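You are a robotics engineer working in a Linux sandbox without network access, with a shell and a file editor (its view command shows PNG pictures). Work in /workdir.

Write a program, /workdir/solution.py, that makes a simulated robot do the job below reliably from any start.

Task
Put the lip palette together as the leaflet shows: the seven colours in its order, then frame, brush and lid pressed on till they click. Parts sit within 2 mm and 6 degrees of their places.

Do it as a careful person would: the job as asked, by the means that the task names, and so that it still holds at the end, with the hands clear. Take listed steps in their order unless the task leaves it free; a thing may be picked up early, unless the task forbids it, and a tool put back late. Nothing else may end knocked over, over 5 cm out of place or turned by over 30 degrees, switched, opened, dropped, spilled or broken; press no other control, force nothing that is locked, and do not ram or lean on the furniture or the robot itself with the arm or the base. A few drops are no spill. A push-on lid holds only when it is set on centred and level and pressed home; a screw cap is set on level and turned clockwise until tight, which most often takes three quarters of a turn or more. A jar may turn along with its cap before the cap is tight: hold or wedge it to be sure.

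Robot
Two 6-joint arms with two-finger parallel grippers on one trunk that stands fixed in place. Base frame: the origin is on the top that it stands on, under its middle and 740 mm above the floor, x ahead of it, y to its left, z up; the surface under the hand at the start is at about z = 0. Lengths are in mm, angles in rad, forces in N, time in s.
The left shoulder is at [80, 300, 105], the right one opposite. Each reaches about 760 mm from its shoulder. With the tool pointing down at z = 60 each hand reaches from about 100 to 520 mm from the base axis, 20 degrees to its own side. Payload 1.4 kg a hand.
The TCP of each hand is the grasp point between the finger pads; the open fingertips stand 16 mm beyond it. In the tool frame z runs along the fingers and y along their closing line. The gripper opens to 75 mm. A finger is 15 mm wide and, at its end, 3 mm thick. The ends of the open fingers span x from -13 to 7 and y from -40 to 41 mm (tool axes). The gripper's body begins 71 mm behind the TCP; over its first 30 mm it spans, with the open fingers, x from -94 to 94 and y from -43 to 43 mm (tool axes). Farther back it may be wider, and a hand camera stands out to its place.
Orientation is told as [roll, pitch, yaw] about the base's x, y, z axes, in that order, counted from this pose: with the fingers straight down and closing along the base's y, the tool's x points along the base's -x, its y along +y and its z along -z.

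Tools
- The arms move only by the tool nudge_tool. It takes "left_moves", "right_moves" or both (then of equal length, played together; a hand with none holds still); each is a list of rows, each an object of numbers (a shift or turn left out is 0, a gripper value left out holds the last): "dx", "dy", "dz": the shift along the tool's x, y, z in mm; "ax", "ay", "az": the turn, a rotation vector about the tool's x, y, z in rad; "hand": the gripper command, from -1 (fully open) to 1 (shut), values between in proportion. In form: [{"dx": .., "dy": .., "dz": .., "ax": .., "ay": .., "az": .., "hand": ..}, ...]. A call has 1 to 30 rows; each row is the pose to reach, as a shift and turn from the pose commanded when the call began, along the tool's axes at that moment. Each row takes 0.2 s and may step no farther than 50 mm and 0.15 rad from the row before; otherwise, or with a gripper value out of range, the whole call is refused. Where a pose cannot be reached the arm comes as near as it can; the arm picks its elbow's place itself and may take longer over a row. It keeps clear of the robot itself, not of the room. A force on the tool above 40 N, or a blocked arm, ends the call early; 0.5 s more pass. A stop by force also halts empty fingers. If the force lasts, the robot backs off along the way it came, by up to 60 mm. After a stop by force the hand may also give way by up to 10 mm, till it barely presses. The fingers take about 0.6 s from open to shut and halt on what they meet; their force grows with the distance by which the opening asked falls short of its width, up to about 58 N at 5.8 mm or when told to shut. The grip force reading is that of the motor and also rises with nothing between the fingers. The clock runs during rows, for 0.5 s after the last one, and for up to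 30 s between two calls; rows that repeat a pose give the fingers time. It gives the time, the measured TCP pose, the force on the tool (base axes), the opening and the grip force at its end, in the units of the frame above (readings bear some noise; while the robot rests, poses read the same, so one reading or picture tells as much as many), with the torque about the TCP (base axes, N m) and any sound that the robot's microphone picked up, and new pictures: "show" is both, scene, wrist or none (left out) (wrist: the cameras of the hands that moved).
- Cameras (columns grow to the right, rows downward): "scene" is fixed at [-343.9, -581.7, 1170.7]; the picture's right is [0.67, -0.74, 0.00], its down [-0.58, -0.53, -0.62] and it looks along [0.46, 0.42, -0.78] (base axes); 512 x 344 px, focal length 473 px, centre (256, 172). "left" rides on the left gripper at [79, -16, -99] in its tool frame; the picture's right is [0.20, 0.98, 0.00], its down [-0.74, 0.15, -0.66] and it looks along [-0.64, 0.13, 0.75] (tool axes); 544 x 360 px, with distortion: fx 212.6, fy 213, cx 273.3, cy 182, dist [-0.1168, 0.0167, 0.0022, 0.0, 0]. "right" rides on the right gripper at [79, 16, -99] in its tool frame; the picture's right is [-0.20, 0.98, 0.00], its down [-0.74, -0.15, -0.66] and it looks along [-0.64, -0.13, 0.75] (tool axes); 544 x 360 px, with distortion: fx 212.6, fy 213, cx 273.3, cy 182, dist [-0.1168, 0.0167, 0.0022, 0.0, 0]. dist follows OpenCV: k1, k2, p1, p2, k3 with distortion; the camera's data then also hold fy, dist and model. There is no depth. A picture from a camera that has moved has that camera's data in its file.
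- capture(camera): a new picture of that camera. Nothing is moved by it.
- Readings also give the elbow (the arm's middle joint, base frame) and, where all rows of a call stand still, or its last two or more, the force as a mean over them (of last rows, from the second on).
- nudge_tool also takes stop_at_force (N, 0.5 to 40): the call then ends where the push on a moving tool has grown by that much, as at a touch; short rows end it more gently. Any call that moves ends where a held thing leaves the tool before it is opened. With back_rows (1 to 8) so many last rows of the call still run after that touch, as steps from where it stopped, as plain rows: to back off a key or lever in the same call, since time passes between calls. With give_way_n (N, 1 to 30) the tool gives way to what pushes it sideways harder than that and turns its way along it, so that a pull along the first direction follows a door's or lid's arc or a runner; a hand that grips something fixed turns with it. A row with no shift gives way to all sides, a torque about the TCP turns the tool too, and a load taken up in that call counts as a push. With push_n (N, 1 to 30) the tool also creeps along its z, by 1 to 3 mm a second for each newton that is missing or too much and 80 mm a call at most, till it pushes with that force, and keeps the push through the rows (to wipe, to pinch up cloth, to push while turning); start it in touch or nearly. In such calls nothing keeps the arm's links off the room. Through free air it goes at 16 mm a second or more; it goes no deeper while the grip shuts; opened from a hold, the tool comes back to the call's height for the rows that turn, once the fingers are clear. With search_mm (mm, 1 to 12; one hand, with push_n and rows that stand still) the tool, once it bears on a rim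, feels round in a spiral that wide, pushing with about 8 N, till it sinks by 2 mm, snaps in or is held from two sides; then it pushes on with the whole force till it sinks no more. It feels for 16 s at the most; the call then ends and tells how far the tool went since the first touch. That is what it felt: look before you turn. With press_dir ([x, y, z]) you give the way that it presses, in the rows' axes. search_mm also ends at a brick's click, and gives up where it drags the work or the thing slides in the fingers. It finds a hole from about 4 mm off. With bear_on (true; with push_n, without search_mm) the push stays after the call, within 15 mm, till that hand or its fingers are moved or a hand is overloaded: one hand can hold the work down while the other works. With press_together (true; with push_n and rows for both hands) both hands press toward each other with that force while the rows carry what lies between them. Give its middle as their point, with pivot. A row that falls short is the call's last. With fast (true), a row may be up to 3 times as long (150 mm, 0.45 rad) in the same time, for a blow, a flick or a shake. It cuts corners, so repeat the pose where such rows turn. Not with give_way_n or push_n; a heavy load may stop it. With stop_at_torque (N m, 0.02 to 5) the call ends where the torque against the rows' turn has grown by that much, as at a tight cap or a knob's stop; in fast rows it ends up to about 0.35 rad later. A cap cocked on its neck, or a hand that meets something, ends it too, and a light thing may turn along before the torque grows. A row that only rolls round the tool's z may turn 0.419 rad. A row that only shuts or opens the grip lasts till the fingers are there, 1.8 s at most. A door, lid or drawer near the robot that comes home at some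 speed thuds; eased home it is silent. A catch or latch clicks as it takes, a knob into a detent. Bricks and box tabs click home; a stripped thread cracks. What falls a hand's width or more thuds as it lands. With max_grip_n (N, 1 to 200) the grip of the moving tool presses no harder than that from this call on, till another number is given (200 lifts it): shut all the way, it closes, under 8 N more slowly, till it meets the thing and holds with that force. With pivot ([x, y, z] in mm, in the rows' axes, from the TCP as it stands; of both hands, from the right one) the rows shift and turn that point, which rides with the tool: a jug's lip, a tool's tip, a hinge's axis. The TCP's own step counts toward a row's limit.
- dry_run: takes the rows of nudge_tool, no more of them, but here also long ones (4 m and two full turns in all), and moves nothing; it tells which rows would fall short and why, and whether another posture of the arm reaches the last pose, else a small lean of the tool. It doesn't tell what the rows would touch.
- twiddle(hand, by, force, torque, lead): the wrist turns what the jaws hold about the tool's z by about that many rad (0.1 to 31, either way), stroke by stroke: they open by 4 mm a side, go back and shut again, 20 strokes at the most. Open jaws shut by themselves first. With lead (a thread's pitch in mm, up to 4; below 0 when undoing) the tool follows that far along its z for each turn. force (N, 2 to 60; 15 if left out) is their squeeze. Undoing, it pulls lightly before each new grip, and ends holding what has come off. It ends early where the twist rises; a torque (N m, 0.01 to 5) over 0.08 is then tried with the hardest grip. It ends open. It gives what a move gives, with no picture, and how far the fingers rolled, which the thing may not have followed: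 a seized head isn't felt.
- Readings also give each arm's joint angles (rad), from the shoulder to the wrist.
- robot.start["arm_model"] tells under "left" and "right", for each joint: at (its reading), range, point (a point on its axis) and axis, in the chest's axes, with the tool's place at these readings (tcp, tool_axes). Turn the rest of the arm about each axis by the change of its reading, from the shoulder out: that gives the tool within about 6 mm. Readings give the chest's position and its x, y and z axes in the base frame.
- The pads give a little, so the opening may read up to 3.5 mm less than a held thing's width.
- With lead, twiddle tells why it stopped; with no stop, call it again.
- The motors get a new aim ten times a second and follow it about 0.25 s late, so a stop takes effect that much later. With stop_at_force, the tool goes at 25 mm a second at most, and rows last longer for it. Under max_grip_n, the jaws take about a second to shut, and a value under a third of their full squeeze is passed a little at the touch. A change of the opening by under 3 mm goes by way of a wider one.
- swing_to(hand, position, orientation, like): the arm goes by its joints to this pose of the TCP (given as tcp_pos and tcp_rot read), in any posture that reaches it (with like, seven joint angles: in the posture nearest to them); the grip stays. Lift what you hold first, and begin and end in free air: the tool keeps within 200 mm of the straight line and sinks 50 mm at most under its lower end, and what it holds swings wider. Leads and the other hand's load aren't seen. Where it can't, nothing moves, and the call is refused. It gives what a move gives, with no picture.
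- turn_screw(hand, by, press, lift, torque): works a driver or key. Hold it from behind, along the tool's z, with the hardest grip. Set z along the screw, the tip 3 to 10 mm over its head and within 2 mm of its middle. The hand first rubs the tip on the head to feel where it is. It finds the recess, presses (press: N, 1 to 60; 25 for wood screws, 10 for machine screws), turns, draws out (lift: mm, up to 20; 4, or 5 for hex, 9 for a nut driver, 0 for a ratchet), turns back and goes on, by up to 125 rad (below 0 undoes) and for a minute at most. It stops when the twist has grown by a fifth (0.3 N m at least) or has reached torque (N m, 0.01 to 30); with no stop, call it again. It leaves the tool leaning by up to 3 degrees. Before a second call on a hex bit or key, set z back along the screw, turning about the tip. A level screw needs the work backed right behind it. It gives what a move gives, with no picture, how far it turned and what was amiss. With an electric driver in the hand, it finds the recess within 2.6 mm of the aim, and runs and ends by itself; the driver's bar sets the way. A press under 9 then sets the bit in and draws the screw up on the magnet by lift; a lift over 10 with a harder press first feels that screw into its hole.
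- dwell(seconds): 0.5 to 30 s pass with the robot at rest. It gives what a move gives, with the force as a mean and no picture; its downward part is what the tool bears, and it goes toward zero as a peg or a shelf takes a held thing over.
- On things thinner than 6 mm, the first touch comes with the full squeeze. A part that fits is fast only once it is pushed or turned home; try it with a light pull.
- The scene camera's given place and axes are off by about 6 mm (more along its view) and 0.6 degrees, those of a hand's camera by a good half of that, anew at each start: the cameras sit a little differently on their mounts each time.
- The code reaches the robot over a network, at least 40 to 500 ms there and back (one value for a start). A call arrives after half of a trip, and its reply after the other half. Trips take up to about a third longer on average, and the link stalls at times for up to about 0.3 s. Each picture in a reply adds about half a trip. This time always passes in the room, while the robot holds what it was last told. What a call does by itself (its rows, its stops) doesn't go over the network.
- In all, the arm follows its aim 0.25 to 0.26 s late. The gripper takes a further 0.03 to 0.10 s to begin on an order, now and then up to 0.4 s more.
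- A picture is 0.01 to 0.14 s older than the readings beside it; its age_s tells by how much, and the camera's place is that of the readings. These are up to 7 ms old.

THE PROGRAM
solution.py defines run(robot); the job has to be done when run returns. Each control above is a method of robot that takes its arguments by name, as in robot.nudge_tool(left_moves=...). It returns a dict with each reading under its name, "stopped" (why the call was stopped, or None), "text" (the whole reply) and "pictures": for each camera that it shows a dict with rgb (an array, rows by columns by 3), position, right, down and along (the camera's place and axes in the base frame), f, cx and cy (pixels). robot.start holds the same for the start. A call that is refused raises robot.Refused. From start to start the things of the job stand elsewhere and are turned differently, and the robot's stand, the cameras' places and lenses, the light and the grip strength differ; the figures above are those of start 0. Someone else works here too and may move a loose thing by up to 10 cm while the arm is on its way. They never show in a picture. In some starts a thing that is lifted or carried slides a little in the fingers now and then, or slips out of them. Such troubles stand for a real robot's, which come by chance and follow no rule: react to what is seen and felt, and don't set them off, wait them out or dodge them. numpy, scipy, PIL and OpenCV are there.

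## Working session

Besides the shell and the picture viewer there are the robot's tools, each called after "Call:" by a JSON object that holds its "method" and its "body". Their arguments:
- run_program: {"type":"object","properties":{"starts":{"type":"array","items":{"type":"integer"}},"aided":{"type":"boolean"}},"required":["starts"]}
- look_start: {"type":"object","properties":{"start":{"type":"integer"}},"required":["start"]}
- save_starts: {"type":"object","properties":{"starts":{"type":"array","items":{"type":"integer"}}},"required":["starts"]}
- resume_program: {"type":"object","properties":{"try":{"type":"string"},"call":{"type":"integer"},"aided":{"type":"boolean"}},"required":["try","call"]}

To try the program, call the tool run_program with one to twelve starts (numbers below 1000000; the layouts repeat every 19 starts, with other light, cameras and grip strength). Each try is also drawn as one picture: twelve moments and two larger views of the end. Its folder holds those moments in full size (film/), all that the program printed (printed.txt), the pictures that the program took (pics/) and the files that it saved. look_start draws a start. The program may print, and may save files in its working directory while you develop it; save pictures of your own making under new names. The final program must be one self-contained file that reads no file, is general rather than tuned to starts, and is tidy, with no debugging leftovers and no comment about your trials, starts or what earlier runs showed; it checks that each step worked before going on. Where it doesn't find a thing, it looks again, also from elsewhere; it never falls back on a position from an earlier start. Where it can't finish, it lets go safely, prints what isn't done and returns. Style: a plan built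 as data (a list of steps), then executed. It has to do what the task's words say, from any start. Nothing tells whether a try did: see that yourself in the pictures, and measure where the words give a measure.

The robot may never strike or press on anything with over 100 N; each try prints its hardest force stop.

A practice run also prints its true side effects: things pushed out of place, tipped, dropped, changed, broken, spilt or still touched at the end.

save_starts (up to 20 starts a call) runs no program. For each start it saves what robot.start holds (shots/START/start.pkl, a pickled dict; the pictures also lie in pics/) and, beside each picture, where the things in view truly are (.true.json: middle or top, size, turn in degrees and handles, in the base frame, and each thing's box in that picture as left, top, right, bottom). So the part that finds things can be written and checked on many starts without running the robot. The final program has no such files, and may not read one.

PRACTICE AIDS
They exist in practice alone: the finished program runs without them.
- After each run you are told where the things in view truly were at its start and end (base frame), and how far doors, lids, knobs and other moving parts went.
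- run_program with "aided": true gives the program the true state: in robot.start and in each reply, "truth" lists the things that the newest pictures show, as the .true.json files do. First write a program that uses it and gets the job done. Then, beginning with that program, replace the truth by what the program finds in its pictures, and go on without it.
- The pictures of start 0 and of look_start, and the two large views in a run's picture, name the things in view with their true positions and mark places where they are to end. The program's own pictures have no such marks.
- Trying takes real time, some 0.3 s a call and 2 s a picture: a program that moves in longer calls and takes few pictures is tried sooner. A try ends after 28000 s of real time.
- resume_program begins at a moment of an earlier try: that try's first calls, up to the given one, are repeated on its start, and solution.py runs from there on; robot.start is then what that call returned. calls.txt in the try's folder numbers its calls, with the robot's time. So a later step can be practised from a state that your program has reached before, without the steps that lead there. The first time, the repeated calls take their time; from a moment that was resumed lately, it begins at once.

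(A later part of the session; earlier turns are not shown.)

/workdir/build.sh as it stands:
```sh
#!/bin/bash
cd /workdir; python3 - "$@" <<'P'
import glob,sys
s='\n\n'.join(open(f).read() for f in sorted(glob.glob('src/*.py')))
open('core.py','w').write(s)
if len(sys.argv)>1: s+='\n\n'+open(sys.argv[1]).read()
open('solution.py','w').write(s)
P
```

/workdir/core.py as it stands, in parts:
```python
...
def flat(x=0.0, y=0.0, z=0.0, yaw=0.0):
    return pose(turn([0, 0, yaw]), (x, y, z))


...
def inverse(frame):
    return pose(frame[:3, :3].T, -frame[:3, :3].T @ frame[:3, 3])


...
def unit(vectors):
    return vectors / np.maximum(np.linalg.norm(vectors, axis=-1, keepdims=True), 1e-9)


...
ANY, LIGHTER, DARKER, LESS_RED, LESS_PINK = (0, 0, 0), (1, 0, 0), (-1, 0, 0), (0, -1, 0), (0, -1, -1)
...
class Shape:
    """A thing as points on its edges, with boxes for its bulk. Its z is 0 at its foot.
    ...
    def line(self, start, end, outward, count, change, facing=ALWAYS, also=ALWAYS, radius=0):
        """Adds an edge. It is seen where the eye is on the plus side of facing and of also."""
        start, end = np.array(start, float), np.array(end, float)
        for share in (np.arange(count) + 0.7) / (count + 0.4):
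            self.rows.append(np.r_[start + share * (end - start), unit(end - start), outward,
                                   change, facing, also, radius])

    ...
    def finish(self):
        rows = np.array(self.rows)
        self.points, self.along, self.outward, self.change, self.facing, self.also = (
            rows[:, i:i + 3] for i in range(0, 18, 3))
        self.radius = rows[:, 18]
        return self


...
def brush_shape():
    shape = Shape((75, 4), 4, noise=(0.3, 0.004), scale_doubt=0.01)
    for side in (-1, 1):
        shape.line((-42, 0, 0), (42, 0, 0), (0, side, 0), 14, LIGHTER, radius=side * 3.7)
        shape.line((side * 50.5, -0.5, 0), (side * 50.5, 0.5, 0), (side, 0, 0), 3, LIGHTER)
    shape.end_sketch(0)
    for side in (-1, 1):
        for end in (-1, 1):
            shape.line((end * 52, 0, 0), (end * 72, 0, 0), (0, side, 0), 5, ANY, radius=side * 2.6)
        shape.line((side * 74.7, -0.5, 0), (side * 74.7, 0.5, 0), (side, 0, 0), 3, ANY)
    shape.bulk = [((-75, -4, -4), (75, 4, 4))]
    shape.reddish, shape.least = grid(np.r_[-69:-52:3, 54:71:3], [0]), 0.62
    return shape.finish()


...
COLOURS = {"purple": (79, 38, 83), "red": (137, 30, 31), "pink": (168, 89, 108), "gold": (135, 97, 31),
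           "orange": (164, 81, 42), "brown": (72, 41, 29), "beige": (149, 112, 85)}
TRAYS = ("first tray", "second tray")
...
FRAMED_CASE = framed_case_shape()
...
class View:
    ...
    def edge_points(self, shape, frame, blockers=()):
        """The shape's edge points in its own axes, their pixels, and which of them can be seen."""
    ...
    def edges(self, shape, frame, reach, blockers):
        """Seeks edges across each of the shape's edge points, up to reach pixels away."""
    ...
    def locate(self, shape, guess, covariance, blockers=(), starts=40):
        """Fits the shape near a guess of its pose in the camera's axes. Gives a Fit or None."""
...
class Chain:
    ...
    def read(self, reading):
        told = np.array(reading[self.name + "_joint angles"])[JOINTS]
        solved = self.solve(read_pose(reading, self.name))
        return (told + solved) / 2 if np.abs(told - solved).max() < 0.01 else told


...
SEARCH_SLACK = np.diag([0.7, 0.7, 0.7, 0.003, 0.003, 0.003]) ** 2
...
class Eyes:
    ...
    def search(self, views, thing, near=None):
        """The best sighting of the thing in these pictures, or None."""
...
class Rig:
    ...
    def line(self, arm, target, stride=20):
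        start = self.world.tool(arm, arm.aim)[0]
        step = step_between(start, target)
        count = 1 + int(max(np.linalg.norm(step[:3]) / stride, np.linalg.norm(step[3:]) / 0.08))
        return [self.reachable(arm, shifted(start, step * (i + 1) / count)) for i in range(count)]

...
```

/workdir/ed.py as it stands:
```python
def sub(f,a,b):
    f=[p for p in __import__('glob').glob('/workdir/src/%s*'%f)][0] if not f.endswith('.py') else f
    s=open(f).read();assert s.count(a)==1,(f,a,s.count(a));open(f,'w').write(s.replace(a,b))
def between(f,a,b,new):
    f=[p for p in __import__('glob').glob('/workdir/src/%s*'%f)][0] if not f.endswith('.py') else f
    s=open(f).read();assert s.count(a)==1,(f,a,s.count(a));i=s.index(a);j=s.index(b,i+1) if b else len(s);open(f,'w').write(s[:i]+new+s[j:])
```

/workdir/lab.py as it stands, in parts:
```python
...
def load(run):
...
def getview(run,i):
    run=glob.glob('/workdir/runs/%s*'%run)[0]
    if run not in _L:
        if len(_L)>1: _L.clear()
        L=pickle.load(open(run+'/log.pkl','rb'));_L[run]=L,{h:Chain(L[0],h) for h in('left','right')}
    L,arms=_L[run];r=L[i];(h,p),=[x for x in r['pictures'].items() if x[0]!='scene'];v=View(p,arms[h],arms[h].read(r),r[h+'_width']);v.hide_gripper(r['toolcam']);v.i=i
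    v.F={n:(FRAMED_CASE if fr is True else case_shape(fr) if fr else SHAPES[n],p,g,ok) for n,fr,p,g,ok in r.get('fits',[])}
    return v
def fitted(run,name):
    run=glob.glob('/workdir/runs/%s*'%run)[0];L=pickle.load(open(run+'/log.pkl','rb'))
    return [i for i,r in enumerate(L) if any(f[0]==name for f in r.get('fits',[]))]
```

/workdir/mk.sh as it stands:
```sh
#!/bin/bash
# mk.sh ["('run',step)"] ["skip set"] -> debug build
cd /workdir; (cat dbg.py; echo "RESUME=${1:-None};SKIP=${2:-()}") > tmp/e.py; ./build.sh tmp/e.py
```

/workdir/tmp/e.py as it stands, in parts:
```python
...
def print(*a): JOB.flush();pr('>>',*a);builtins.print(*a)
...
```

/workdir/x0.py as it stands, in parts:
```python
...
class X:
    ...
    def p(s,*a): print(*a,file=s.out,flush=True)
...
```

```bash
cd /workdir; cat sm.py; awk '/== step 10/,0' runs/025_start33/out.txt | cut -c1-230 | head -70
```

```text
# sm.py runprefix : compact summary of each run dir
import glob,sys,re
for d in sorted(glob.glob('/workdir/runs/%s*'%sys.argv[1])):
    try: T=open(d+'/out.txt').read().split('\n')
    except OSError: print(d,'no out.txt');continue
    o=[];step=0;call=0
    for l in T:
        m=re.match(r'(\d+) [lr] ',l)
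        if m: call=int(m[1])
        if l.startswith('== step'): step=int(l.split()[2]);o.append('\n  [%d@%d]'%(step,call) if step in(2,9) else '[%d]'%step)
        elif l.startswith('>>'): o.append('\n    %d %s\n   '%(call,l[:140]))
        elif 'ADOPT' in l and step>0: o.append('ADOPT-%s@%d'%(l.split()[1],call))
        elif 'SETDOWN' in l: o.append('relay@%d'%call)
        elif 'PICK' in l and ' 0.00' not in l: o.append('lean'+l.split()[4])
        elif l.startswith(('end','Trace','  File')) or 'Error' in l: o.append(l[:120])
        if m:
            o+=re.findall(r'OVER(\S+)',l)
            for s in re.findall(r'SLID\[([^\]]*)\]',l): o.append('slid@%d(%s)'%(call,','.join(s.split()[i] for i in(0,2,4))))
            if 'heard' in l: o.append('%s@%d/%s'%(re.findall(r'heard: (\w+)',l)[0],call,re.findall(r'Fz(\S+)',l)[0]))
            if 'STOP' in l: o.append('STOP@%d'%call)
            if '!cas' in l and step>0: o.append('!cas@%d'%call)
    print(d.split('/')[-1],' '.join(o))
== step 10 ('press_on', 'frame') after call 147 t965 
   PICK frame right lean 0.00 w 58.0
148 l nu [244.5 567.5 129.5] Fz-2 w42  | T [ 277 -272    5] -91 t0 d [ 0.2  0.  -0.5] -0.2
149 l nu [209.8 589.6 129.8] Fz0 w42  | T [ 277 -272    5] -91 t0 d [ 0.2  0.  -0.5] -0.2
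150 r nuP [ 277.5 -250.    67.4] Fz-0 w75  fra:0.50/181 | T [ 277 -272    5] -91 t0 d [-0.3  0.  -0.5] -0.3
151 r nuP [ 276.  -250.3   40. ] Fz-1 w75  fra:0.47/181 | T [ 277 -272    5] -91 t0 d [-0.4 -0.  -0.5] -0.3
152 r nu [ 277.5 -251.2   25.6] Fz2 w75  | T [ 277 -272    5] -91 t0 d [-0.4 -0.  -0.5] -0.3
153 r nu [ 277.3 -250.5   24.5] Fz0 w57  | T [ 276 -272    5] -91 t0 d [ 0.9 -0.  -0.5] -0.2
154 r nuP [ 276.4 -251.1   49.1] Fz-1 w57  fra:0.51/167 | T [ 276 -273   29] -91 t0 d [-0.9  0.2  0. ] -0.5
155 r nuP [330.6 -21.8  50.9] Fz-1 w57  fra:0.47/168 cas:0.49/120/m9 | T [352 -27  29] -14 t1 inC [ -0.  -61.8] dC [-0.1 -1.   0.9] 0.2
156 r nuP [329.9 -22.1  44.9] Fz-1 w57  fra:0.45/168 cas:0.48/118 | T [352 -27  23] -14 t2 inC [ -0.  -61.8] dC [-0.1 -0.6  1.7] 0.0
157 r nuP [346.   37.3  41.3] Fz-2 w57  fra:0.42/168 | T [368  33  17] -14 t3 inC [1.  0.2] dC [-0.3 -1.7  3.7] -0.2
158 r nu [345.4  38.8  27.2] Fz1 w57  | T [367  34   5] -14 t2 inC [-0.2  1. ] dC [ 0.1 -0.8  1.8] 0.1
159 r nu [345.   38.5  25.8] Fz3 w57  heard: snap | T [367  34   5] -14 t1 inC [-0.2  1. ]
160 r nu [344.4  38.9  26.5] Fz-0 w57  | T [367  34   5] -14 t1 inC [-0.2  1. ]
161 r nu [344.9  38.5  26.2] Fz-1 w71  | T [367  33   5] -14 t0 inC [0. 0.]
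162 r nu [345.   37.3  55.2] Fz1 w71  | T [367  33   5] -14 t0 inC [0. 0.]
== step 11 ('press_on', 'brush') after call 162 t1040 
   PICK brush right lean 0.12 w 8.0
163 r nu [ 422.7 -186.9   72.4] Fz0 w75  | T [ 440 -275   19] -91 t11 d [ 1.2 -2.3 -1.5] -0.5
164 r nuP [ 440.7 -284.1   75.3] Fz0 w75  bru:0.55/60/m10 | T [ 440 -275   19] -91 t11 d [-0.1 -1.5 -0.4] -0.4
165 r nuP [ 439.4 -279.7   45.5] Fz-0 w23  !lea:0.26/17 !bru:0.53/60 | T [ 440 -275   19] -91 t11
>> press_on: the brush is not where it was
166 l nu [210.1 589.5 130. ] Fz-1 w56  | T [ 440 -275   19] -91 t11
167 r nu [ 439.4 -278.8   45.6] Fz0 w37  | T [ 440 -275   19] -91 t11
168 r nu [ 439.  -280.7   77. ] Fz-0 w37  | T [ 440 -275   19] -91 t11
169 r nu [ 408.8 -276.8  120. ] Fz-1 w37  | T [ 440 -275   19] -91 t11
   ADOPT brush v 170 q0.70 n60 m24 None -> [ 440.6 -276.    16.6] 89.0 [440.0, -275.0, 19.0] -91.0
170 r nuP [ 409.4 -278.8  120.9] Fz2 w37  | T [ 440 -275   19] -91 t11 d [ 0.6 -1.  -2.4] -0.3
   PICK brush right lean 0.12 w 8.0
171 r nu [ 441.  -285.1   74. ] Fz-0 w75  | T [ 440 -275   19] -91 t11 d [ 0.6 -1.  -2.4] -0.3
172 r nuP [ 440.2 -283.9   74.7] Fz0 w75  !bru:0.55/60 | T [ 440 -275   19] -91 t11
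>> press_on: the brush is not where it was
173 l nu [210.4 589.8 130.5] Fz-0 w70  | T [ 440 -275   19] -91 t11
174 r nu [ 409.5 -279.5  118.6] Fz2 w75  | T [ 440 -275   19] -91 t11
   ADOPT brush v 175 q0.70 n60 m24 None -> [ 440.7 -276.2   16.5] 89.0 [440.0, -275.0, 19.0] -91.0
175 r nuP [ 409.8 -277.3  119.7] Fz-0 w75  | T [ 440 -275   19] -91 t11 d [ 0.7 -1.2 -2.5] -0.3
   PICK brush right lean 0.12 w 8.0
176 r nu [ 439.3 -284.    72.5] Fz-2 w75  | T [ 440 -275   19] -91 t11 d [ 0.7 -1.2 -2.5] -0.3
177 r nuP [ 439.8 -282.5   74.5] Fz-0 w75  bru:0.56/60 | T [ 440 -275   19] -91 t11 d [-1.  -0.6  0.8] -0.3
178 r nuP [ 438.9 -277.8   47.2] Fz1 w23  !lea:0.26/17 !bru:0.50/60 | T [ 440 -275   19] -91 t11
>> press_on: the brush is not where it was
179 r nu [ 438.9 -278.3   47.1] Fz1 w37  | T [ 440 -275   19] -91 t11
180 r nu [ 437.6 -280.    78.8] Fz-2 w37  | T [ 440 -275   19] -91 t11
181 r nu [ 409.1 -275.6  120.5] Fz-2 w37  | T [ 440 -275   19] -91 t11
   ADOPT brush v 182 q0.71 n60 m24 None -> [ 441.  -276.1   16.2] 88.0 [440.0, -275.0, 19.0] -91.0
182 r nuP [ 410.4 -277.1  120. ] Fz1 w37  | T [ 440 -275   19] -91 t11 d [ 1.  -1.1 -2.8] -0.5
   PICK brush right lean 0.12 w 8.0
183 r nu [ 440.  -282.7   74.4] Fz-0 w75  | T [ 440 -275   19] -91 t11 d [ 1.  -1.1 -2.8] -0.5
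184 r nuP [ 440.2 -282.3   72.6] Fz-1 w75  bru:0.55/60 | T [ 440 -275   19] -91 t11 d [-0.7 -0.7  0. ] -0.4
185 r nuP [ 438.6 -278.5   46.6] Fz-2 w23  !lea:0.26/17 !bru:0.51/60 | T [ 440 -275   19] -91 t11
>> press_on: the brush is not where it was
186 r nu [ 438.8 -277.8   46.1] Fz0 w37  | T [ 440 -275   19] -91 t11
187 r nu [ 437.9 -279.9   76.9] Fz-2 w37  | T [ 440 -275   19] -91 t11
188 r nu [ 408.9 -275.6  120.5] Fz0 w37  | T [ 440 -275   19] -91 t11
   ADOPT brush v 189 q0.70 n60 m24 None -> [ 440.7 -276.1   16.3] 89.0 [440.0, -275.0, 19.0] -91.0
189 r nuP [ 409.4 -277.7  118.3] Fz-0 w37  | T [ 440 -275   19] -91 t11 d [ 0.7 -1.1 -2.7] -0.2
   PICK brush right lean 0.12 w 8.0
190 r nu [ 439.6 -284.7   72.7] Fz-0 w75  | T [ 440 -275   19] -91 t11 d [ 0.7 -1.1 -2.7] -0.2
191 r nuP [ 439.8 -283.6   74.3] Fz-0 w75  !bru:0.54/60 | T [ 440 -275   19] -91 t11
>> press_on: the brush is not where it was
192 r nu [ 410.  -279.8  119.7] Fz0 w75  | T [ 440 -275   19] -91 t11
   ADOPT brush v 193 q0.71 n60 m24 None -> [ 440.6 -276.    16.5] 89.0 [440.0, -275.0, 19.0] -91.0
193 r nuP [ 410.  -277.1  121.1] Fz0 w75  | T [ 440 -275   19] -91 t11 d [ 0.6 -1.  -2.5] -0.2
   PICK brush right lean 0.12 w 8.0
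194 r nu [ 439.7 -284.4   73.3] Fz1 w75  | T [ 440 -275   19] -91 t11 d [ 0.6 -1.  -2.5] -0.2
195 r nuP [ 439.3 -282.5   74.9] Fz-0 w75  bru:0.55/60 | T [ 440 -275   19] -91 t11 d [-0.9 -0.5  0.2] -0.3
196 r nuP [ 438.2 -279.6   46.5] Fz-1 w23  !lea:0.24/17 !bru:0.50/60 | T [ 440 -275   19] -91 t11
>> press_on: the brush is not where it was
197 r nu [ 438.4 -277.9   46.6] Fz-0 w37  | T [ 440 -275   19] -91 t11
```

```bash
cd /workdir && awk '/== step 11/,/== step 12/' runs/025_start36/out.txt | cut -c1-230 | head -40; awk '/== step 10/,0' runs/025_start27/out.txt | cut -c1-200 | head -20
```

```text
== step 11 ('press_on', 'brush') after call 155 t978 
   PICK brush left lean 0.12 w 8.0
156 l nu [450.2  34.5  77.3] Fz-0 w75  | T [453  32  19] -90 t11 d [ 0.1 -2.   0.2] 0.2
157 l nuP [452.   36.1  77.2] Fz1 w75  bru:0.59/60 | T [453  32  19] -90 t11 d [-0.2 -1.8  0.5] 0.2
158 l nuP [451.7  31.9  47.8] Fz-1 w23  !lea:0.42/26 !bru:0.55/60 | T [453  32  19] -90 t11
>> press_on: the brush is not where it was
159 l nu [451.2  32.9  44.9] Fz0 w37  | T [453  32  19] -90 t11
160 l nu [449.1  34.9  75.8] Fz1 w37  | T [453  32  19] -90 t11
   ADOPT brush v 161 q0.76 n27 m12 None -> [459.2  28.1  11.9] 90.0 [453.0, 32.0, 19.0] -90.0
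161 l nuP [346.7 100.4 118.6] Fz0 w37  cas:0.57/106 | T [453  32  19] -90 t11 d [ 6.2 -3.9 -7.1] 0.1
   PICK brush left lean 0.12 w 8.0
162 l nuP [457.9  34.2  70.7] Fz1 w75  bru:0.56/60 | T [453  32  19] -90 t11 d [-0.3 -2.   0.1] 0.1
163 l nuP [450.7  32.4  45.4] Fz0 w23  !lea:0.43/26 bru:0.56/60 | T [453  32  19] -90 t11 d [-0.2 -2.4 -0.1] 0.1
164 l nu [450.7  30.3  31. ] Fz-1 w23  | T [453  32  19] -90 t11 d [-0.2 -2.4 -0.1] 0.1
165 l nu [451.5  29.9  33.8] Fz1 w6  | T [452  33  19] -90 t12 d [-0.4 -3.4 -0.1] -0.1
166 l nuP [450.5  32.1  60.5] Fz2 w6  bru:0.68/34 SLID[ 0.8 -0.1 -0.4  0.   0.2 -0.1] !lea:0.43/26 | T [451  35  45] -90 t12 d [-0.5 -2.2  0. ] -0.2
167 l nu [358.3 212.5  91.2] Fz-1 w6  | T [356 213  77] 31 t12 inC [67.2 33.7] dC [-0.1 -0.  -1. ] 0.2
168 l nuP [303.2 277.6  65.5] Fz-0 w6  bru:0.63/33 cas:0.40/131 | T [302 277  51] 92 t12 inC [  1.4 -18.1] dC [-0.8 -0.2 -0.4] 0.2
169 l nuP [302.  277.6  49. ] Fz0 w6  bru:0.49/34 SLID[ 0.  -0.   0.9  0.  -0.1  0.1] !lea:0.41/15 cas:0.43/121 | T [301 277  34] 92 t12 inC [  1.3 -19.1] dC [-1.  -0.3  0.6] -0.1
170 l nu [303.2 278.6  38.5] Fz3 w6  heard: snap | T [302 278  24] 92 t12 inC [  0.4 -18. ]
171 l nu [303.  278.7  38.6] Fz-1 w6  | T [302 278  24] 92 t12 inC [  0.4 -18. ]
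172 l nu [302.9 278.6  38.5] Fz0 w21  | T [302 278  24] 92 t12 inC [  0.4 -18. ]
173 l nu [301.7 278.9  68.5] Fz-2 w21  | T [302 278  24] 92 t12 inC [  0.4 -18. ]
== step 12 ('press_on', 'lid') after call 173 t1058 
== step 10 ('press_on', 'frame') after call 130 t846 
   ALLOWS right [158.9 -13.9  23.8] lean 0.00 (8,) True
   PICK frame right lean 0.00 w 58.0
132 r nuP [ 272.2 -308.    68.5] Fz0 w75  !lea:0.40/21 fra:0.60/185/m12 | T [ 272 -288    5] -89 t0 d [-0.  1. -0.] -0.4
133 r nuP [ 273.1 -307.8   41.6] Fz1 w75  !lea:0.37/21 fra:0.57/185 | T [ 272 -288    5] -89 t0 d [-0.   1.2  0.1] -0.4
134 r nu [ 271.9 -308.    23.5] Fz-0 w75  | T [ 272 -288    5] -89 t0 d [-0.   1.2  0.1] -0.4
135 r nu [ 272.  -308.3   23.5] Fz-0 w57  | T [ 272 -288    5] -89 t0 d [-0.4  1.2  0.1] -0.2
136 r nuP [ 271.1 -309.    48.2] Fz-2 w57  fra:0.65/166 !lea:0.44/24 | T [ 271 -289   30] -89 t0 d [0.2 1.4 0.2] -0.4
   ALLOWS right [158.7 -13.7  23.6] lean 0.01 (0,) True
>> press_on: the right arm has no free way to [117.  32.  50.]
138 l nu [208.7 590.6 130.9] Fz0 w56  | T [ 271 -289   30] -89 t0 d [0.2 1.4 0.2] -0.4
139 r nu [ 271.7 -308.9   48.9] Fz-1 w57  | T [ 271 -289   30] -89 t0 d [0.4 1.4 0.6] -0.4
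140 r nu [ 271.3 -309.1   82.8] Fz-2 w57  | T [ 271 -289   64] -89 t1 d [-0.1  1.2  0.5] -0.3
   ALLOWS right [158.7 -13.7  23.6] lean 0.01 (0,) True
>> press_on: the right arm has no free way to [117.  32.  50.]
142 l nu [208.7 590.6 130.9] Fz0 w70  | T [ 271 -289   64] -89 t1 d [-0.1  1.2  0.5] -0.3
143 r nu [ 272.  -309.2   83.1] Fz-0 w57  | T [ 271 -289   64] -89 t1 d [0.6 1.1 0.7] -0.4
   ALLOWS right [158.7 -13.7  23.6] lean 0.01 (0,) True
>> press_on: the right arm has no free way to [117.  32.  50.]
145 r nu [ 272.  -309.2   83.1] Fz-0 w57  | T [ 272 -289   64] -89 t1 d [-0.3  1.1  0.8] -0.4
```

```bash
cd /workdir && cat crop.py | head -40; python3 crop.py 025_start33 "164 165" brush 3 150,60,400,330 2
```

```text
# crop.py run "calls" names scale x0,y0,x1,y1 (in upright picture px) cols [g]
from lab import *
import sys,glob
run=glob.glob('runs/%s*'%sys.argv[1])[0];L=pickle.load(open(run+'/log.pkl','rb'));sc=float(sys.argv[4])
names=sys.argv[3].split(',');x0,y0,x1,y1=[int(float(a)*sc) for a in sys.argv[5].split(',')]
arms={h:Chain(L[0],h) for h in('left','right')};ims=[]
for i in eval(sys.argv[2]):
    r=L[i]
    for h,p in r.get('pictures',{}).items():
        if h=='scene': continue
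        v=View(p,arms[h],arms[h].read(r),r[h+'_width'])
        if 'toolcam' in r: v.hide_gripper(r['toolcam'])
        F={n:(FRAMED_CASE if fr is True else case_shape(fr) if fr else SHAPES[n],p,g,ok) for n,fr,p,g,ok in r.get('fits',[])};it=[]
        for n,(s,p,g,ok) in F.items():
            if n in names or 'all' in names:
                it.append((s,p,(0,255,255) if ok else (255,255,0),[(F[m][1],lo,hi) for m in F if m!=n for lo,hi in F[m][0].solids]))
                if len(sys.argv)>7: it.append((s,g,(255,0,255)))
        im=np.ascontiguousarray(draw(v,it,sc)[y0:y1,x0:x1]);cv2.putText(im,str(i),(4,14),0,.5,(255,255,0));ims.append(im)
save('tmp/a.png',tile(ims,int(sys.argv[6]) if len(sys.argv)>6 else 3))Traceback (most recent call last):
  File "/workdir/crop.py", line 7, in <module>
    for i in eval(sys.argv[2]):
             ~~~~^^^^^^^^^^^^^
  File "<string>", line 1
    164 165
        ^^^
SyntaxError: invalid syntax
```

View /workdir/tmp/a.png

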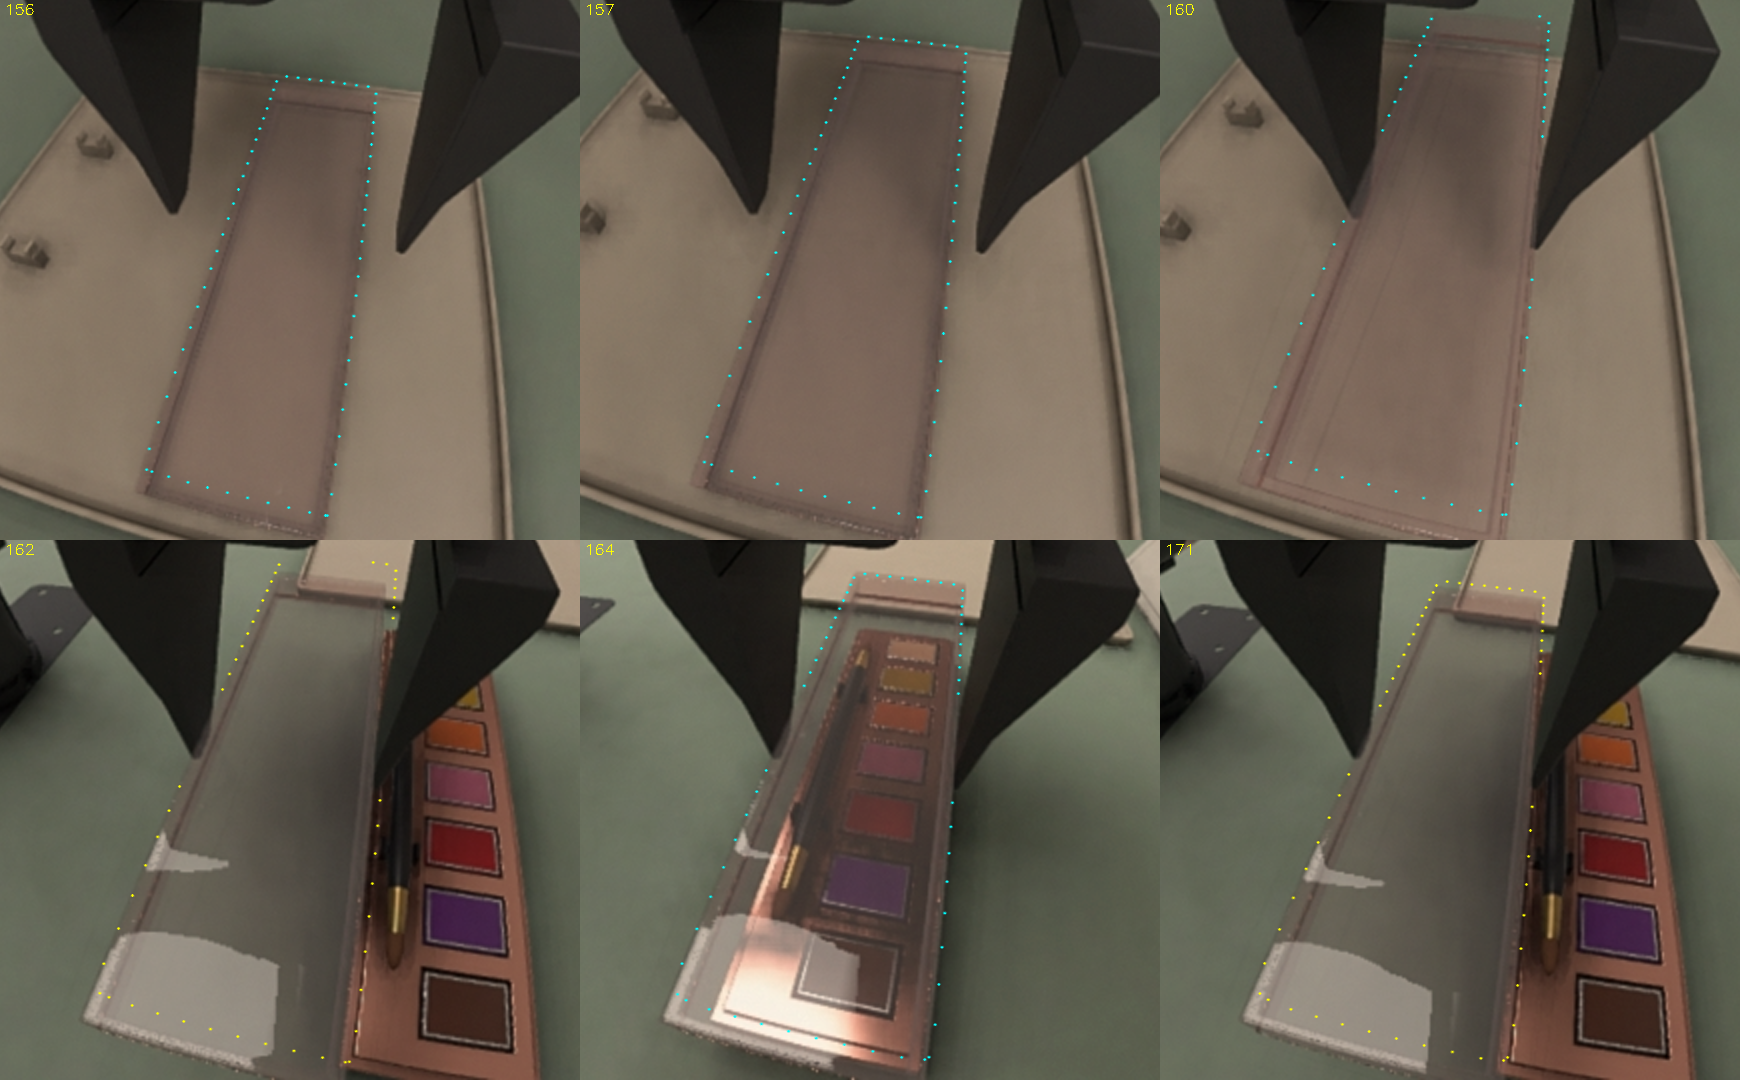

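```bash
cd /workdir && python3 crop.py 025_start33 "[164,165]" brush 3 180,60,380,330 2
```

```text
(no output)
```

View /workdir/tmp/a.png

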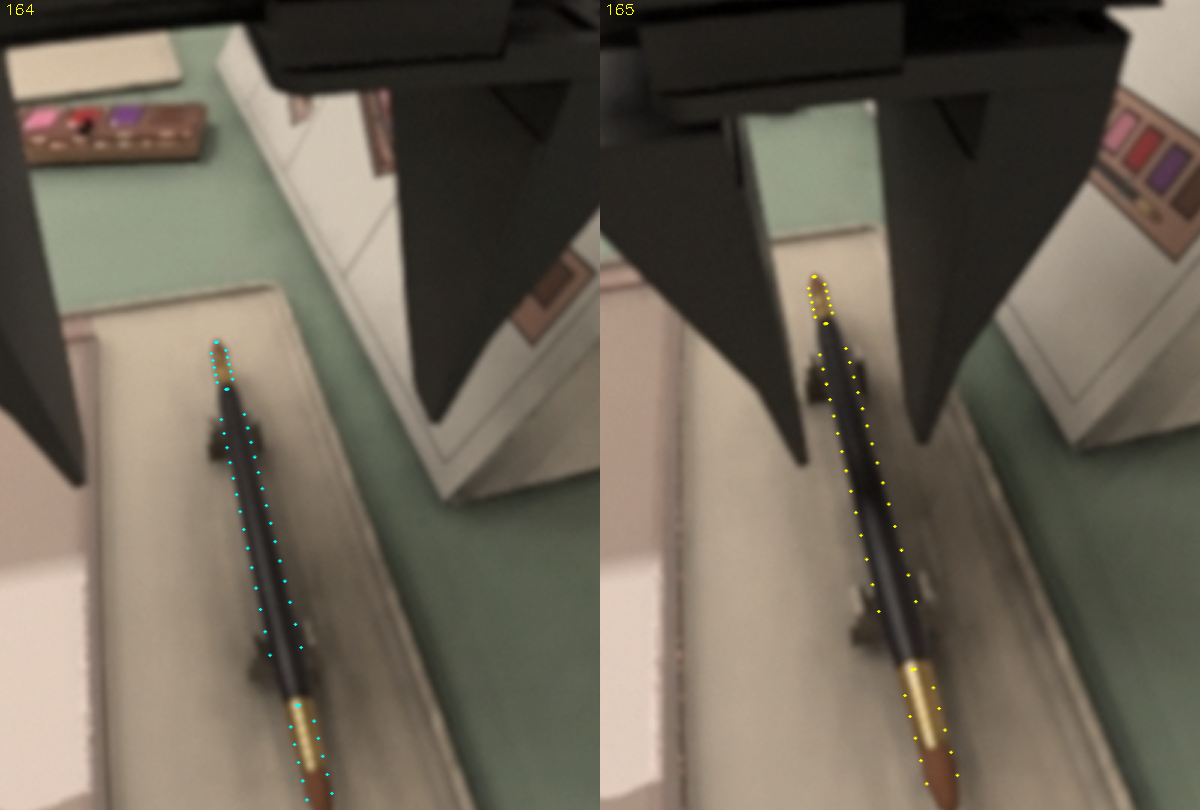

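```bash
cd /workdir && cat lab.py | tail -32; cat > w8.py <<'E'
from lab import *
import sys
def probe():
    s=Shape((75,4),4)
    for side in(-1,1):
        s.line((-78,0,0),(78,0,0),(0,side,0),52,ANY,radius=side*3.2)
    return s.finish()
P=probe();acc={}
for d in sorted(glob.glob('runs/02[45]*')):
    run=d[5:]
    for i in fitted(run,'brush'):
        v=getview(run,i);_,p,g,ok=v.F['brush']
        if np.linalg.norm(p[:3,3])>190: continue
        pts,pix,seen=v.edge_points(P,p);e=v.edges(P,p,4,())
        if e is None: continue
        out=unit(pts[seen]-P.points[seen]);rate=(e.slopes[:,:3]*out).sum(1)
        for x,o,s,r,side in zip(P.points[seen,0],e.offsets[:,0],e.strengths[:,0],rate,P.radius[seen]):
            if s>.5 and r>1.2: acc.setdefault(int(abs(x)//3)*3,[]).append(3.2+o/r)
for k in sorted(acc): print(k,len(acc[k]),np.percentile(acc[k],[25,50,75]).round(2))
E
python3 w8.py
```

```text
def calibrated(run,verbose=False,names=None):
    L,arms,V=load(run);W=World(list(arms.values()));tr=truth(run)
    for n,t in W.things.items():
        if n in tr: W.put(t,tr[n],[.4,.4,.3 if n!='brush' else 1.5,.002,.002,.006])
    for v in V:
        if v.width<70: continue
        prep(W,v);v.fits={};out=[]
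        for n in names or ('case','frame')+TRAYS+tuple(COLOURS)+('lid','brush'):
            t=W.things[n];g,r,c=W.expect(v,W.place(t))
            if np.linalg.norm(g[:3,3])>(420 if n not in COLOURS else 330): continue
            f=v.locate(t.shape,g,c,W.blockers(v,t))
            if f is None or f.count<14: continue
            e=step_between(g,f.pose)+f.step;m=e@np.linalg.solve(c+f.covariance,e)
            ok=f.quality>.4 and m<25 and f.merit>3
            out.append('%s q%.2f n%d m%.0f%s'%(n[:6],f.quality,f.count,m,'' if ok else ' X'))
            if ok: W.take_in(v,W.place(t),f);v.fits[n]=f
        v.cam=W.camera(v.arm,v.joints)[0]
        if verbose: print(v.i,v.arm.name,'|'.join(out))
    return W,[v for v in V if v.width>70],tr
import glob
_L={}
def getview(run,i):
    run=glob.glob('/workdir/runs/%s*'%run)[0]
    if run not in _L:
        if len(_L)>1: _L.clear()
        L=pickle.load(open(run+'/log.pkl','rb'));_L[run]=L,{h:Chain(L[0],h) for h in('left','right')}
    L,arms=_L[run];r=L[i];(h,p),=[x for x in r['pictures'].items() if x[0]!='scene'];v=View(p,arms[h],arms[h].read(r),r[h+'_width']);v.hide_gripper(r['toolcam']);v.i=i
    v.F={n:(FRAMED_CASE if fr is True else case_shape(fr) if fr else SHAPES[n],p,g,ok) for n,fr,p,g,ok in r.get('fits',[])}
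    return v
def fitted(run,name):
    run=glob.glob('/workdir/runs/%s*'%run)[0];L=pickle.load(open(run+'/log.pkl','rb'))
    return [i for i,r in enumerate(L) if any(f[0]==name for f in r.get('fits',[]))]
0 178 [3.32 3.44 3.51]
3 178 [3.31 3.44 3.51]
6 196 [3.32 3.44 3.53]
9 212 [3.33 3.46 3.57]
12 225 [3.34 3.5  3.61]
15 224 [3.31 3.51 3.62]
18 221 [3.34 3.53 3.65]
21 232 [3.34 3.55 3.71]
24 233 [3.37 3.55 3.72]
27 247 [3.27 3.56 3.71]
30 253 [3.21 3.55 3.7 ]
33 255 [3.19 3.59 4.35]
36 253 [3.11 3.53 4.2 ]
39 238 [1.88 3.44 3.67]
42 229 [1.77 3.42 3.67]
45 219 [2.89 3.32 3.53]
48 208 [2.05 3.01 3.16]
51 205 [1.44 2.84 3.25]
54 201 [1.4  2.77 3.14]
57 199 [1.35 2.64 3.  ]
60 186 [1.32 2.55 2.8 ]
63 183 [2.08 2.45 2.59]
66 175 [2.5  2.59 2.68]
69 172 [2.32 2.39 2.49]
72 164 [1.65 1.74 1.87]
75 30 [3.37 4.04 4.6 ]
```

```bash
cd /workdir && python3 - <<'E'
from ed import *
sub('10','shape.line((-42, 0, 0), (42, 0, 0), (0, side, 0), 14, LIGHTER, radius=side * 3.7)','shape.line((-33, 0, 0), (33, 0, 0), (0, side, 0), 14, LIGHTER, radius=side * 3.45)')
sub('10','shape.line((end * 52, 0, 0), (end * 72, 0, 0), (0, side, 0), 5, ANY, radius=side * 2.6)','shape.line((end * 54, 0, 0), (end * 71, 0, 0), (0, side, 0), 5, ANY, radius=side * 2.6)')
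E
./mk.sh; cat > w9.py <<'E'
# true vs false tracking quality, per kind of thing, for close views
from lab import *
import sys
acc={};rng=np.random.default_rng(0)
for d in sorted(glob.glob('runs/02[45]*')):
    run=d[5:];L=pickle.load(open(d+'/log.pkl','rb'));mins={}
    for i,r in enumerate(L):
        if i<20 or not r.get('fits'): continue
        v=getview(run,i)
        for n,(s,p,g,ok) in v.F.items():
            if n in TRAYS+('leaflet',): continue
            rel=inverse(r['toolcam'])@p
            if np.linalg.norm(rel[:3,3])>(110 if n!='case' else 140): continue
            held=n!='case' and abs(rel[1,3])<3 and rel[2,3]<24 and v.width<2*s.half[1]+1
            kind=('pan' if n in COLOURS else 'framed' if s is FRAMED_CASE else n)+('H' if held else '')
            if kind in('pan','panH','case') and rng.random()<.6: continue
            bl=[(f[1],lo-(2.5,2.5,0),hi+2.5) for m,f in v.F.items() if m!=n for lo,hi in f[0].solids]
            C=SEARCH_SLACK*2.5;a=v.locate(s,p,C,bl)
            if a and a.count>=14: acc.setdefault(kind,[[],[]])[0].append((a.quality,run[9:],i))
            if not held:
                for k in range(2):
                    ang=rng.uniform(0,6.3);b=v.locate(s,p@flat(*rng.uniform(25,90)*np.array([np.cos(ang),np.sin(ang)]),0,rng.uniform(-.3,.3)),C,bl)
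                    if b and b.count>=14: acc[kind][1].append(b.quality)
for k,(t,f) in sorted(acc.items()):
    q=[x[0] for x in t];print(k,len(t),'true',np.percentile(q,[0,2,10,50]).round(2),[(r,i) for _,r,i in sorted(t)[:4]],'false',np.percentile(f or [0],[50,90,98,100]).round(2))
E
python3 w9.py
```

```text
brush 54 true [0.58 0.58 0.59 0.67] [('33', 196), ('33', 191), ('33', 178), ('33', 210)] false [0.05 0.15 0.24 0.39]
brushH 41 true [0.37 0.46 0.49 0.6 ] [('30', 146), ('24', 135), ('24', 134), ('32', 140)] false [0. 0. 0. 0.]
case 181 true [0.45 0.47 0.51 0.62] [('36', 41), ('35', 146), ('33', 62), ('33', 59)] false [0.05 0.14 0.24 0.61]
frame 42 true [0.48 0.48 0.51 0.58] [('36', 143), ('36', 144), ('33', 151), ('35', 249)] false [0.1  0.17 0.27 0.6 ]
frameH 67 true [0.43 0.45 0.52 0.62] [('33', 157), ('33', 156), ('37', 122), ('33', 155)] false [0. 0. 0. 0.]
framed 59 true [0.39 0.4  0.45 0.57] [('36', 168), ('24', 146), ('31', 183), ('31', 184)] false [0.07 0.14 0.23 0.34]
lid 122 true [0.42 0.49 0.55 0.71] [('23', 171), ('54', 192), ('23', 175), ('26', 162)] false [0.04 0.11 0.21 0.36]
lidH 50 true [0.39 0.46 0.63 0.7 ] [('23', 162), ('23', 160), ('23', 186), ('31', 183)] false [0. 0. 0. 0.]
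pan 189 true [0.44 0.57 0.63 0.77] [('34', 44), ('23', 61), ('31', 24), ('31', 85)] false [0.01 0.11 0.17 0.32]
panH 150 true [0.21 0.41 0.57 0.76] [('31', 73), ('28', 73), ('25', 84), ('29', 68)] false [0. 0. 0. 0.]
```

```bash
cd /workdir && python3 - <<'E'
import glob,re,numpy as np
acc={}
for d in sorted(glob.glob('runs/02[45]*')):
    T=open(d+'/out.txt').read()
    s1=re.search(r'== step 1 .*after call (\d+)',T)[1];s2=re.search(r'== step 2 .*after call (\d+)',T)[1];print(d[9:],s1,s2,end=' | ')
    for m in re.finditer(r'ADOPT (.+?) v (\d+) q(\S+) n(\d+) m(\d+)',T.split('== step 1 ')[0]):
        n=m[1];n='pan' if n in 'beige gold orange pink red purple brown'.split() else n
        acc.setdefault(n,[]).append((float(m[3]),int(m[5]),d[14:]))
print()
for k,v in acc.items(): print(k,len(v),sorted(v)[:5])
E
python3 sm.py 025 | cut -c1-420
```

```text
start20 19 19 | start23 19 23 | start24 19 21 | start25 19 21 | start31 19 21 | start35 19 19 | start26 23 23 | start27 19 19 | start28 19 19 | start29 19 19 | start30 19 19 | start32 19 19 | start33 19 21 | start34 19 19 | start36 25 51 | start37 19 19 | start54 19 19 | 
first tray 17 [(0.64, 20, '35'), (0.65, 18, '36'), (0.67, 17, '32'), (0.68, 18, '34'), (0.68, 20, '27')]
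second tray 17 [(0.54, 13, '27'), (0.63, 18, '33'), (0.65, 17, '35'), (0.66, 17, '20'), (0.66, 18, '34')]
case 17 [(0.5, 43, '34'), (0.52, 55, '35'), (0.53, 58, '36'), (0.54, 60, '30'), (0.55, 60, '20')]
frame 17 [(0.55, 36, '34'), (0.61, 59, '37'), (0.61, 61, '31'), (0.62, 48, '25'), (0.62, 62, '27')]
leaflet 17 [(0.55, 8, '36'), (0.62, 19, '23'), (0.67, 22, '34'), (0.68, 21, '20'), (0.69, 20, '35')]
brush 17 [(0.64, 20, '33'), (0.72, 25, '37'), (0.73, 25, '31'), (0.73, 26, '30'), (0.73, 26, '35')]
lid 17 [(0.67, 34, '30'), (0.69, 34, '36'), (0.7, 37, '32'), (0.71, 28, '25'), (0.72, 38, '26')]
pan 119 [(0.55, 12, '32'), (0.6, 11, '34'), (0.6, 15, '28'), (0.6, 16, '23'), (0.61, 14, '31')]
025_start26 [0] [1] 
  [2@23] -0.3 -0.3 [3] lean0.36 -0.9 -0.9 [4] lean0.24 ADOPT-orange@49 
    50 >> lay: the orange has been moved
    relay@58 -1.0 -1.0 [5] relay@83 -1.1 -1.1 [6] -1.9 -2.3 [7] -0.8 -0.8 [8] lean0.12 -1.1 -1.1 
  [9@143] [10] lean0.12 snap@157/2 [11] slid@166(0.6,0.7,0.4) snap@170/2 [12] slid@182(-0.,-1.,0.5) snap@186/10 [13] 
    191 >> The palette is put together.
    end t1095
025_start27 [0] [1] 
  [2@19] -1.0 -1.0 [3] lean0.12 -1.2 -1.2 [4] -1.6 -1.8 [5] -1.5 -2.0 [6] slid@90(-0.2,-3.4,-0.) -1.7 -1.7 [7] -1.6 -1.8 [8] !cas@114 -0.8 -0.8 
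  [9@125] [10] 
    136 >> press_on: the right arm has no free way to [117.  32.  50.]
    
    140 >> press_on: the right arm has no free way to [117.  32.  50.]
    
    143 >> press_on: the right arm has no free way to [117.  32.  50.]
    
    145 >> press_on: the right arm has no free way to [117.  32.  50.]
    
    147 >> press_on: the right arm has no free way to [117.  32.  50.]
    
    149 >> press_on: the right arm has no free way to [117.  32.  50.]
    
    151 >> press_on: the right arm has no free way to [117.  32.  50.]
    
    153 >> press_on: the right arm has no free way to [117.  32.  50.]
    
    155 >> press_on: the right arm has no free way to [117.  32.  50.]
    relay@157 slid@159(0.1,-1.3,-0.7) 
    164 >> Not done: ('press_on', 'frame')
    end t952
025_start28 [0] [1] 
  [2@19] lean0.12 0.2 0.2 [3] lean0.36 0.3 0.3 [4] lean0.12 slid@60(0.1,3.,0.1) 3.6 1.5 [5] -0.5 -0.5 [6] lean0.12 -0.5 -0.5 [7] 0.1 0.1 [8] -0.8 -0.8 
  [9@114] [10] lean0.12 
    132 >> press_on: the right arm has no free way to [137. -42.  50.]
    
    136 >> press_on: the right arm has no free way to [137. -42.  50.]
    
    139 >> press_on: the right arm has no free way to [137. -42.  50.]
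    
    141 >> press_on: the right arm has no free way to [137. -42.  50.]
    
    143 >> press_on: the right arm has no free way to [137. -42.  50.]
    
    145 >> press_on: the right arm has no free way to [137. -42.  50.]
    
    147 >> press_on: the right arm has no free way to [137. -42.  50.]
    
    149 >> press_on: the right arm has no free way to [137. -42.  50.]
    
    151 >> press_on: the right arm has no free way to [137. -42.  50.]
    relay@153 
    160 >> Not done: ('press_on', 'frame')
    end t931
025_start29 [0] [1] 
  [2@19] lean0.12 -0.5 -0.5 [3] lean0.12 -0.1 -0.1 [4] -0.8 -0.8 [5] -1.1 -1.1 [6] -0.9 -0.9 [7] -0.5 -0.5 [8] -0.0 -0.0 
  [9@111] [10] snap@128/1 [11] snap@141/2 [12] snap@158/9 [13] 
    163 >> The palette is put together.
    end t956
025_start30 [0] [1] 
  [2@19] -0.3 -0.3 [3] lean0.12 -1.1 -1.1 [4] -1.3 -1.4 [5] -1.6 -1.6 [6] slid@83(-0.6,-0.6,-0.1) -1.7 -2.0 [7] lean0.12 -0.1 -0.1 [8] lean0.24 -0.2 -0.2 
  [9@116] [10] snap@135/2 [11] snap@147/-0 [12] snap@164/11 [13] 
    169 >> The palette is put together.
    end t1058
025_start32 [0] [1] 
  [2@19] -0.0 -0.0 [3] lean0.12 relay@41 0.0 0.0 [4] 0.1 0.1 [5] -0.4 -0.4 [6] -0.2 -0.2 [7] -0.5 -0.5 [8] -0.5 -0.5 
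  [9@116] [10] lean0.24 slid@127(0.2,-1.8,-2.3) snap@130/2 [11] slid@139(0.1,0.8,-0.4) snap@142/3 [12] snap@158/14 [13] 
    163 >> The palette is put together.
    end t1061
025_start33 [0] [1] 
  [2@21] -0.4 -0.4 [3] -0.5 -0.5 [4] lean0.36 -0.8 -0.8 [5] lean0.12 4.5 4.3 slid@71(0.1,5.9,0.) 9.9 9.6 11.2 10.6 slid@77(0.1,5.3,0.) 12.4 12.6 12.2 12.6 13.5 13.5 relay@85 slid@86(-0.3,-12.8,-0.2) !cas@86 ADOPT-pink@88 
    89 >> lay: the pink pan does not go into its well
    ADOPT-pink@95 
    96 >> lay: the pink has been moved
    ADOPT-pink@98 
    99 >> lay: the pink has been moved
    -0.3 -0.3 [6] lean0.12 -0.8 -0.8 [7] lean0.12 -1.2 -1.2 [8] lean0.24 1.5 0.1 
  [9@145] [10] snap@159/3 [11] lean0.12 
    165 >> press_on: the brush is not where it was
    ADOPT-brush@169 lean0.12 
    172 >> press_on: the brush is not where it was
    ADOPT-brush@174 lean0.12 
    178 >> press_on: the brush is not where it was
    ADOPT-brush@181 lean0.12 
    185 >> press_on: the brush is not where it was
    ADOPT-brush@188 lean0.12 
    191 >> press_on: the brush is not where it was
    ADOPT-brush@192 lean0.12 
    196 >> press_on: the brush is not where it was
    ADOPT-brush@199 lean0.12 
    203 >> press_on: the brush is not where it was
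    ADOPT-brush@206 lean0.12 
    210 >> press_on: the brush is not where it was
    ADOPT-brush@213 lean0.12 
    216 >> press_on: the brush is not where it was
    
    218 >> Not done: ('press_on', 'brush')
    end t1246
025_start34 [0] [1] 
  [2@19] lean0.36 -1.2 -1.2 [3] -1.1 -1.1 [4] -1.4 -1.9 [5] -1.3 -1.9 [6] lean0.12 ADOPT-red@78 
    79 >> lay: the red has been moved
    lean0.36 slid@97(0.6,-5.7,0.1) -3.2 -6.7 [7] -1.4 -1.9 [8] -1.6 -1.7 
  [9@127] [10] lean0.12 snap@144/1 [11] lean0.24 snap@157/0 [12] lean0.12 snap@175/10 [13] 
    180 >> The palette is put together.
    end t1041
025_start36 [0] [1] ADOPT-leaflet@50 
    51 >> read_leaflet: the leaflet is not legible
    
  [2@51] -0.7 -0.7 [3] -1.5 -1.6 [4] slid@84(1.,1.2,-0.2) 0.7 0.7 [5] -1.3 -1.3 [6] slid@109(-0.7,-0.8,-0.) -1.9 -2.1 [7] -0.5 -0.5 [8] lean0.12 -1.0 -1.0 
  [9@140] [10] slid@147(0.1,0.2,-0.3) snap@152/1 [11] lean0.12 
    158 >> press_on: the brush is not where it was
    ADOPT-brush@160 lean0.12 slid@166(0.8,-0.4,0.2) slid@169(0.,0.9,-0.1) snap@170/3 [12] snap@187/13 [13] 
    191 >> The palette is put together.
    end t1142
025_start37 [0] [1] 
  [2@19] slid@28(-0.3,-1.,-0.1) -0.5 -0.5 [3] ADOPT-gold@34 
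    36 >> lay: the gold has been moved
    -0.6 -0.6 [4] slid@54(0.1,-0.8,0.) -0.2 -0.2 [5] -0.2 -0.2 [6] -0.6 -0.6 [7] lean0.12 -0.4 -0.4 [8] -0.1 -0.1 
  [9@111] [10] snap@123/1 [11] snap@136/2 [12] snap@153/14 [13] 
    158 >> The palette is put together.
    end t1018
025_start54 [0] [1] 
  [2@19] lean0.48 relay@72 -0.4 -0.4 [3] -0.5 -0.5 [4] -0.4 -0.4 [5] 0.4 0.4 [6] -0.7 -0.7 [7] -0.9 -0.9 [8] lean0.24 0.4 0.4 
  [9@160] [10] slid@169(0.2,0.,-0.2) relay@169 snap@185/3 [11] relay@196 lean0.12 snap@211/3 [12] lean0.24 snap@226/10 [13] 
    231 >> The palette is put together.
    end t1141
```

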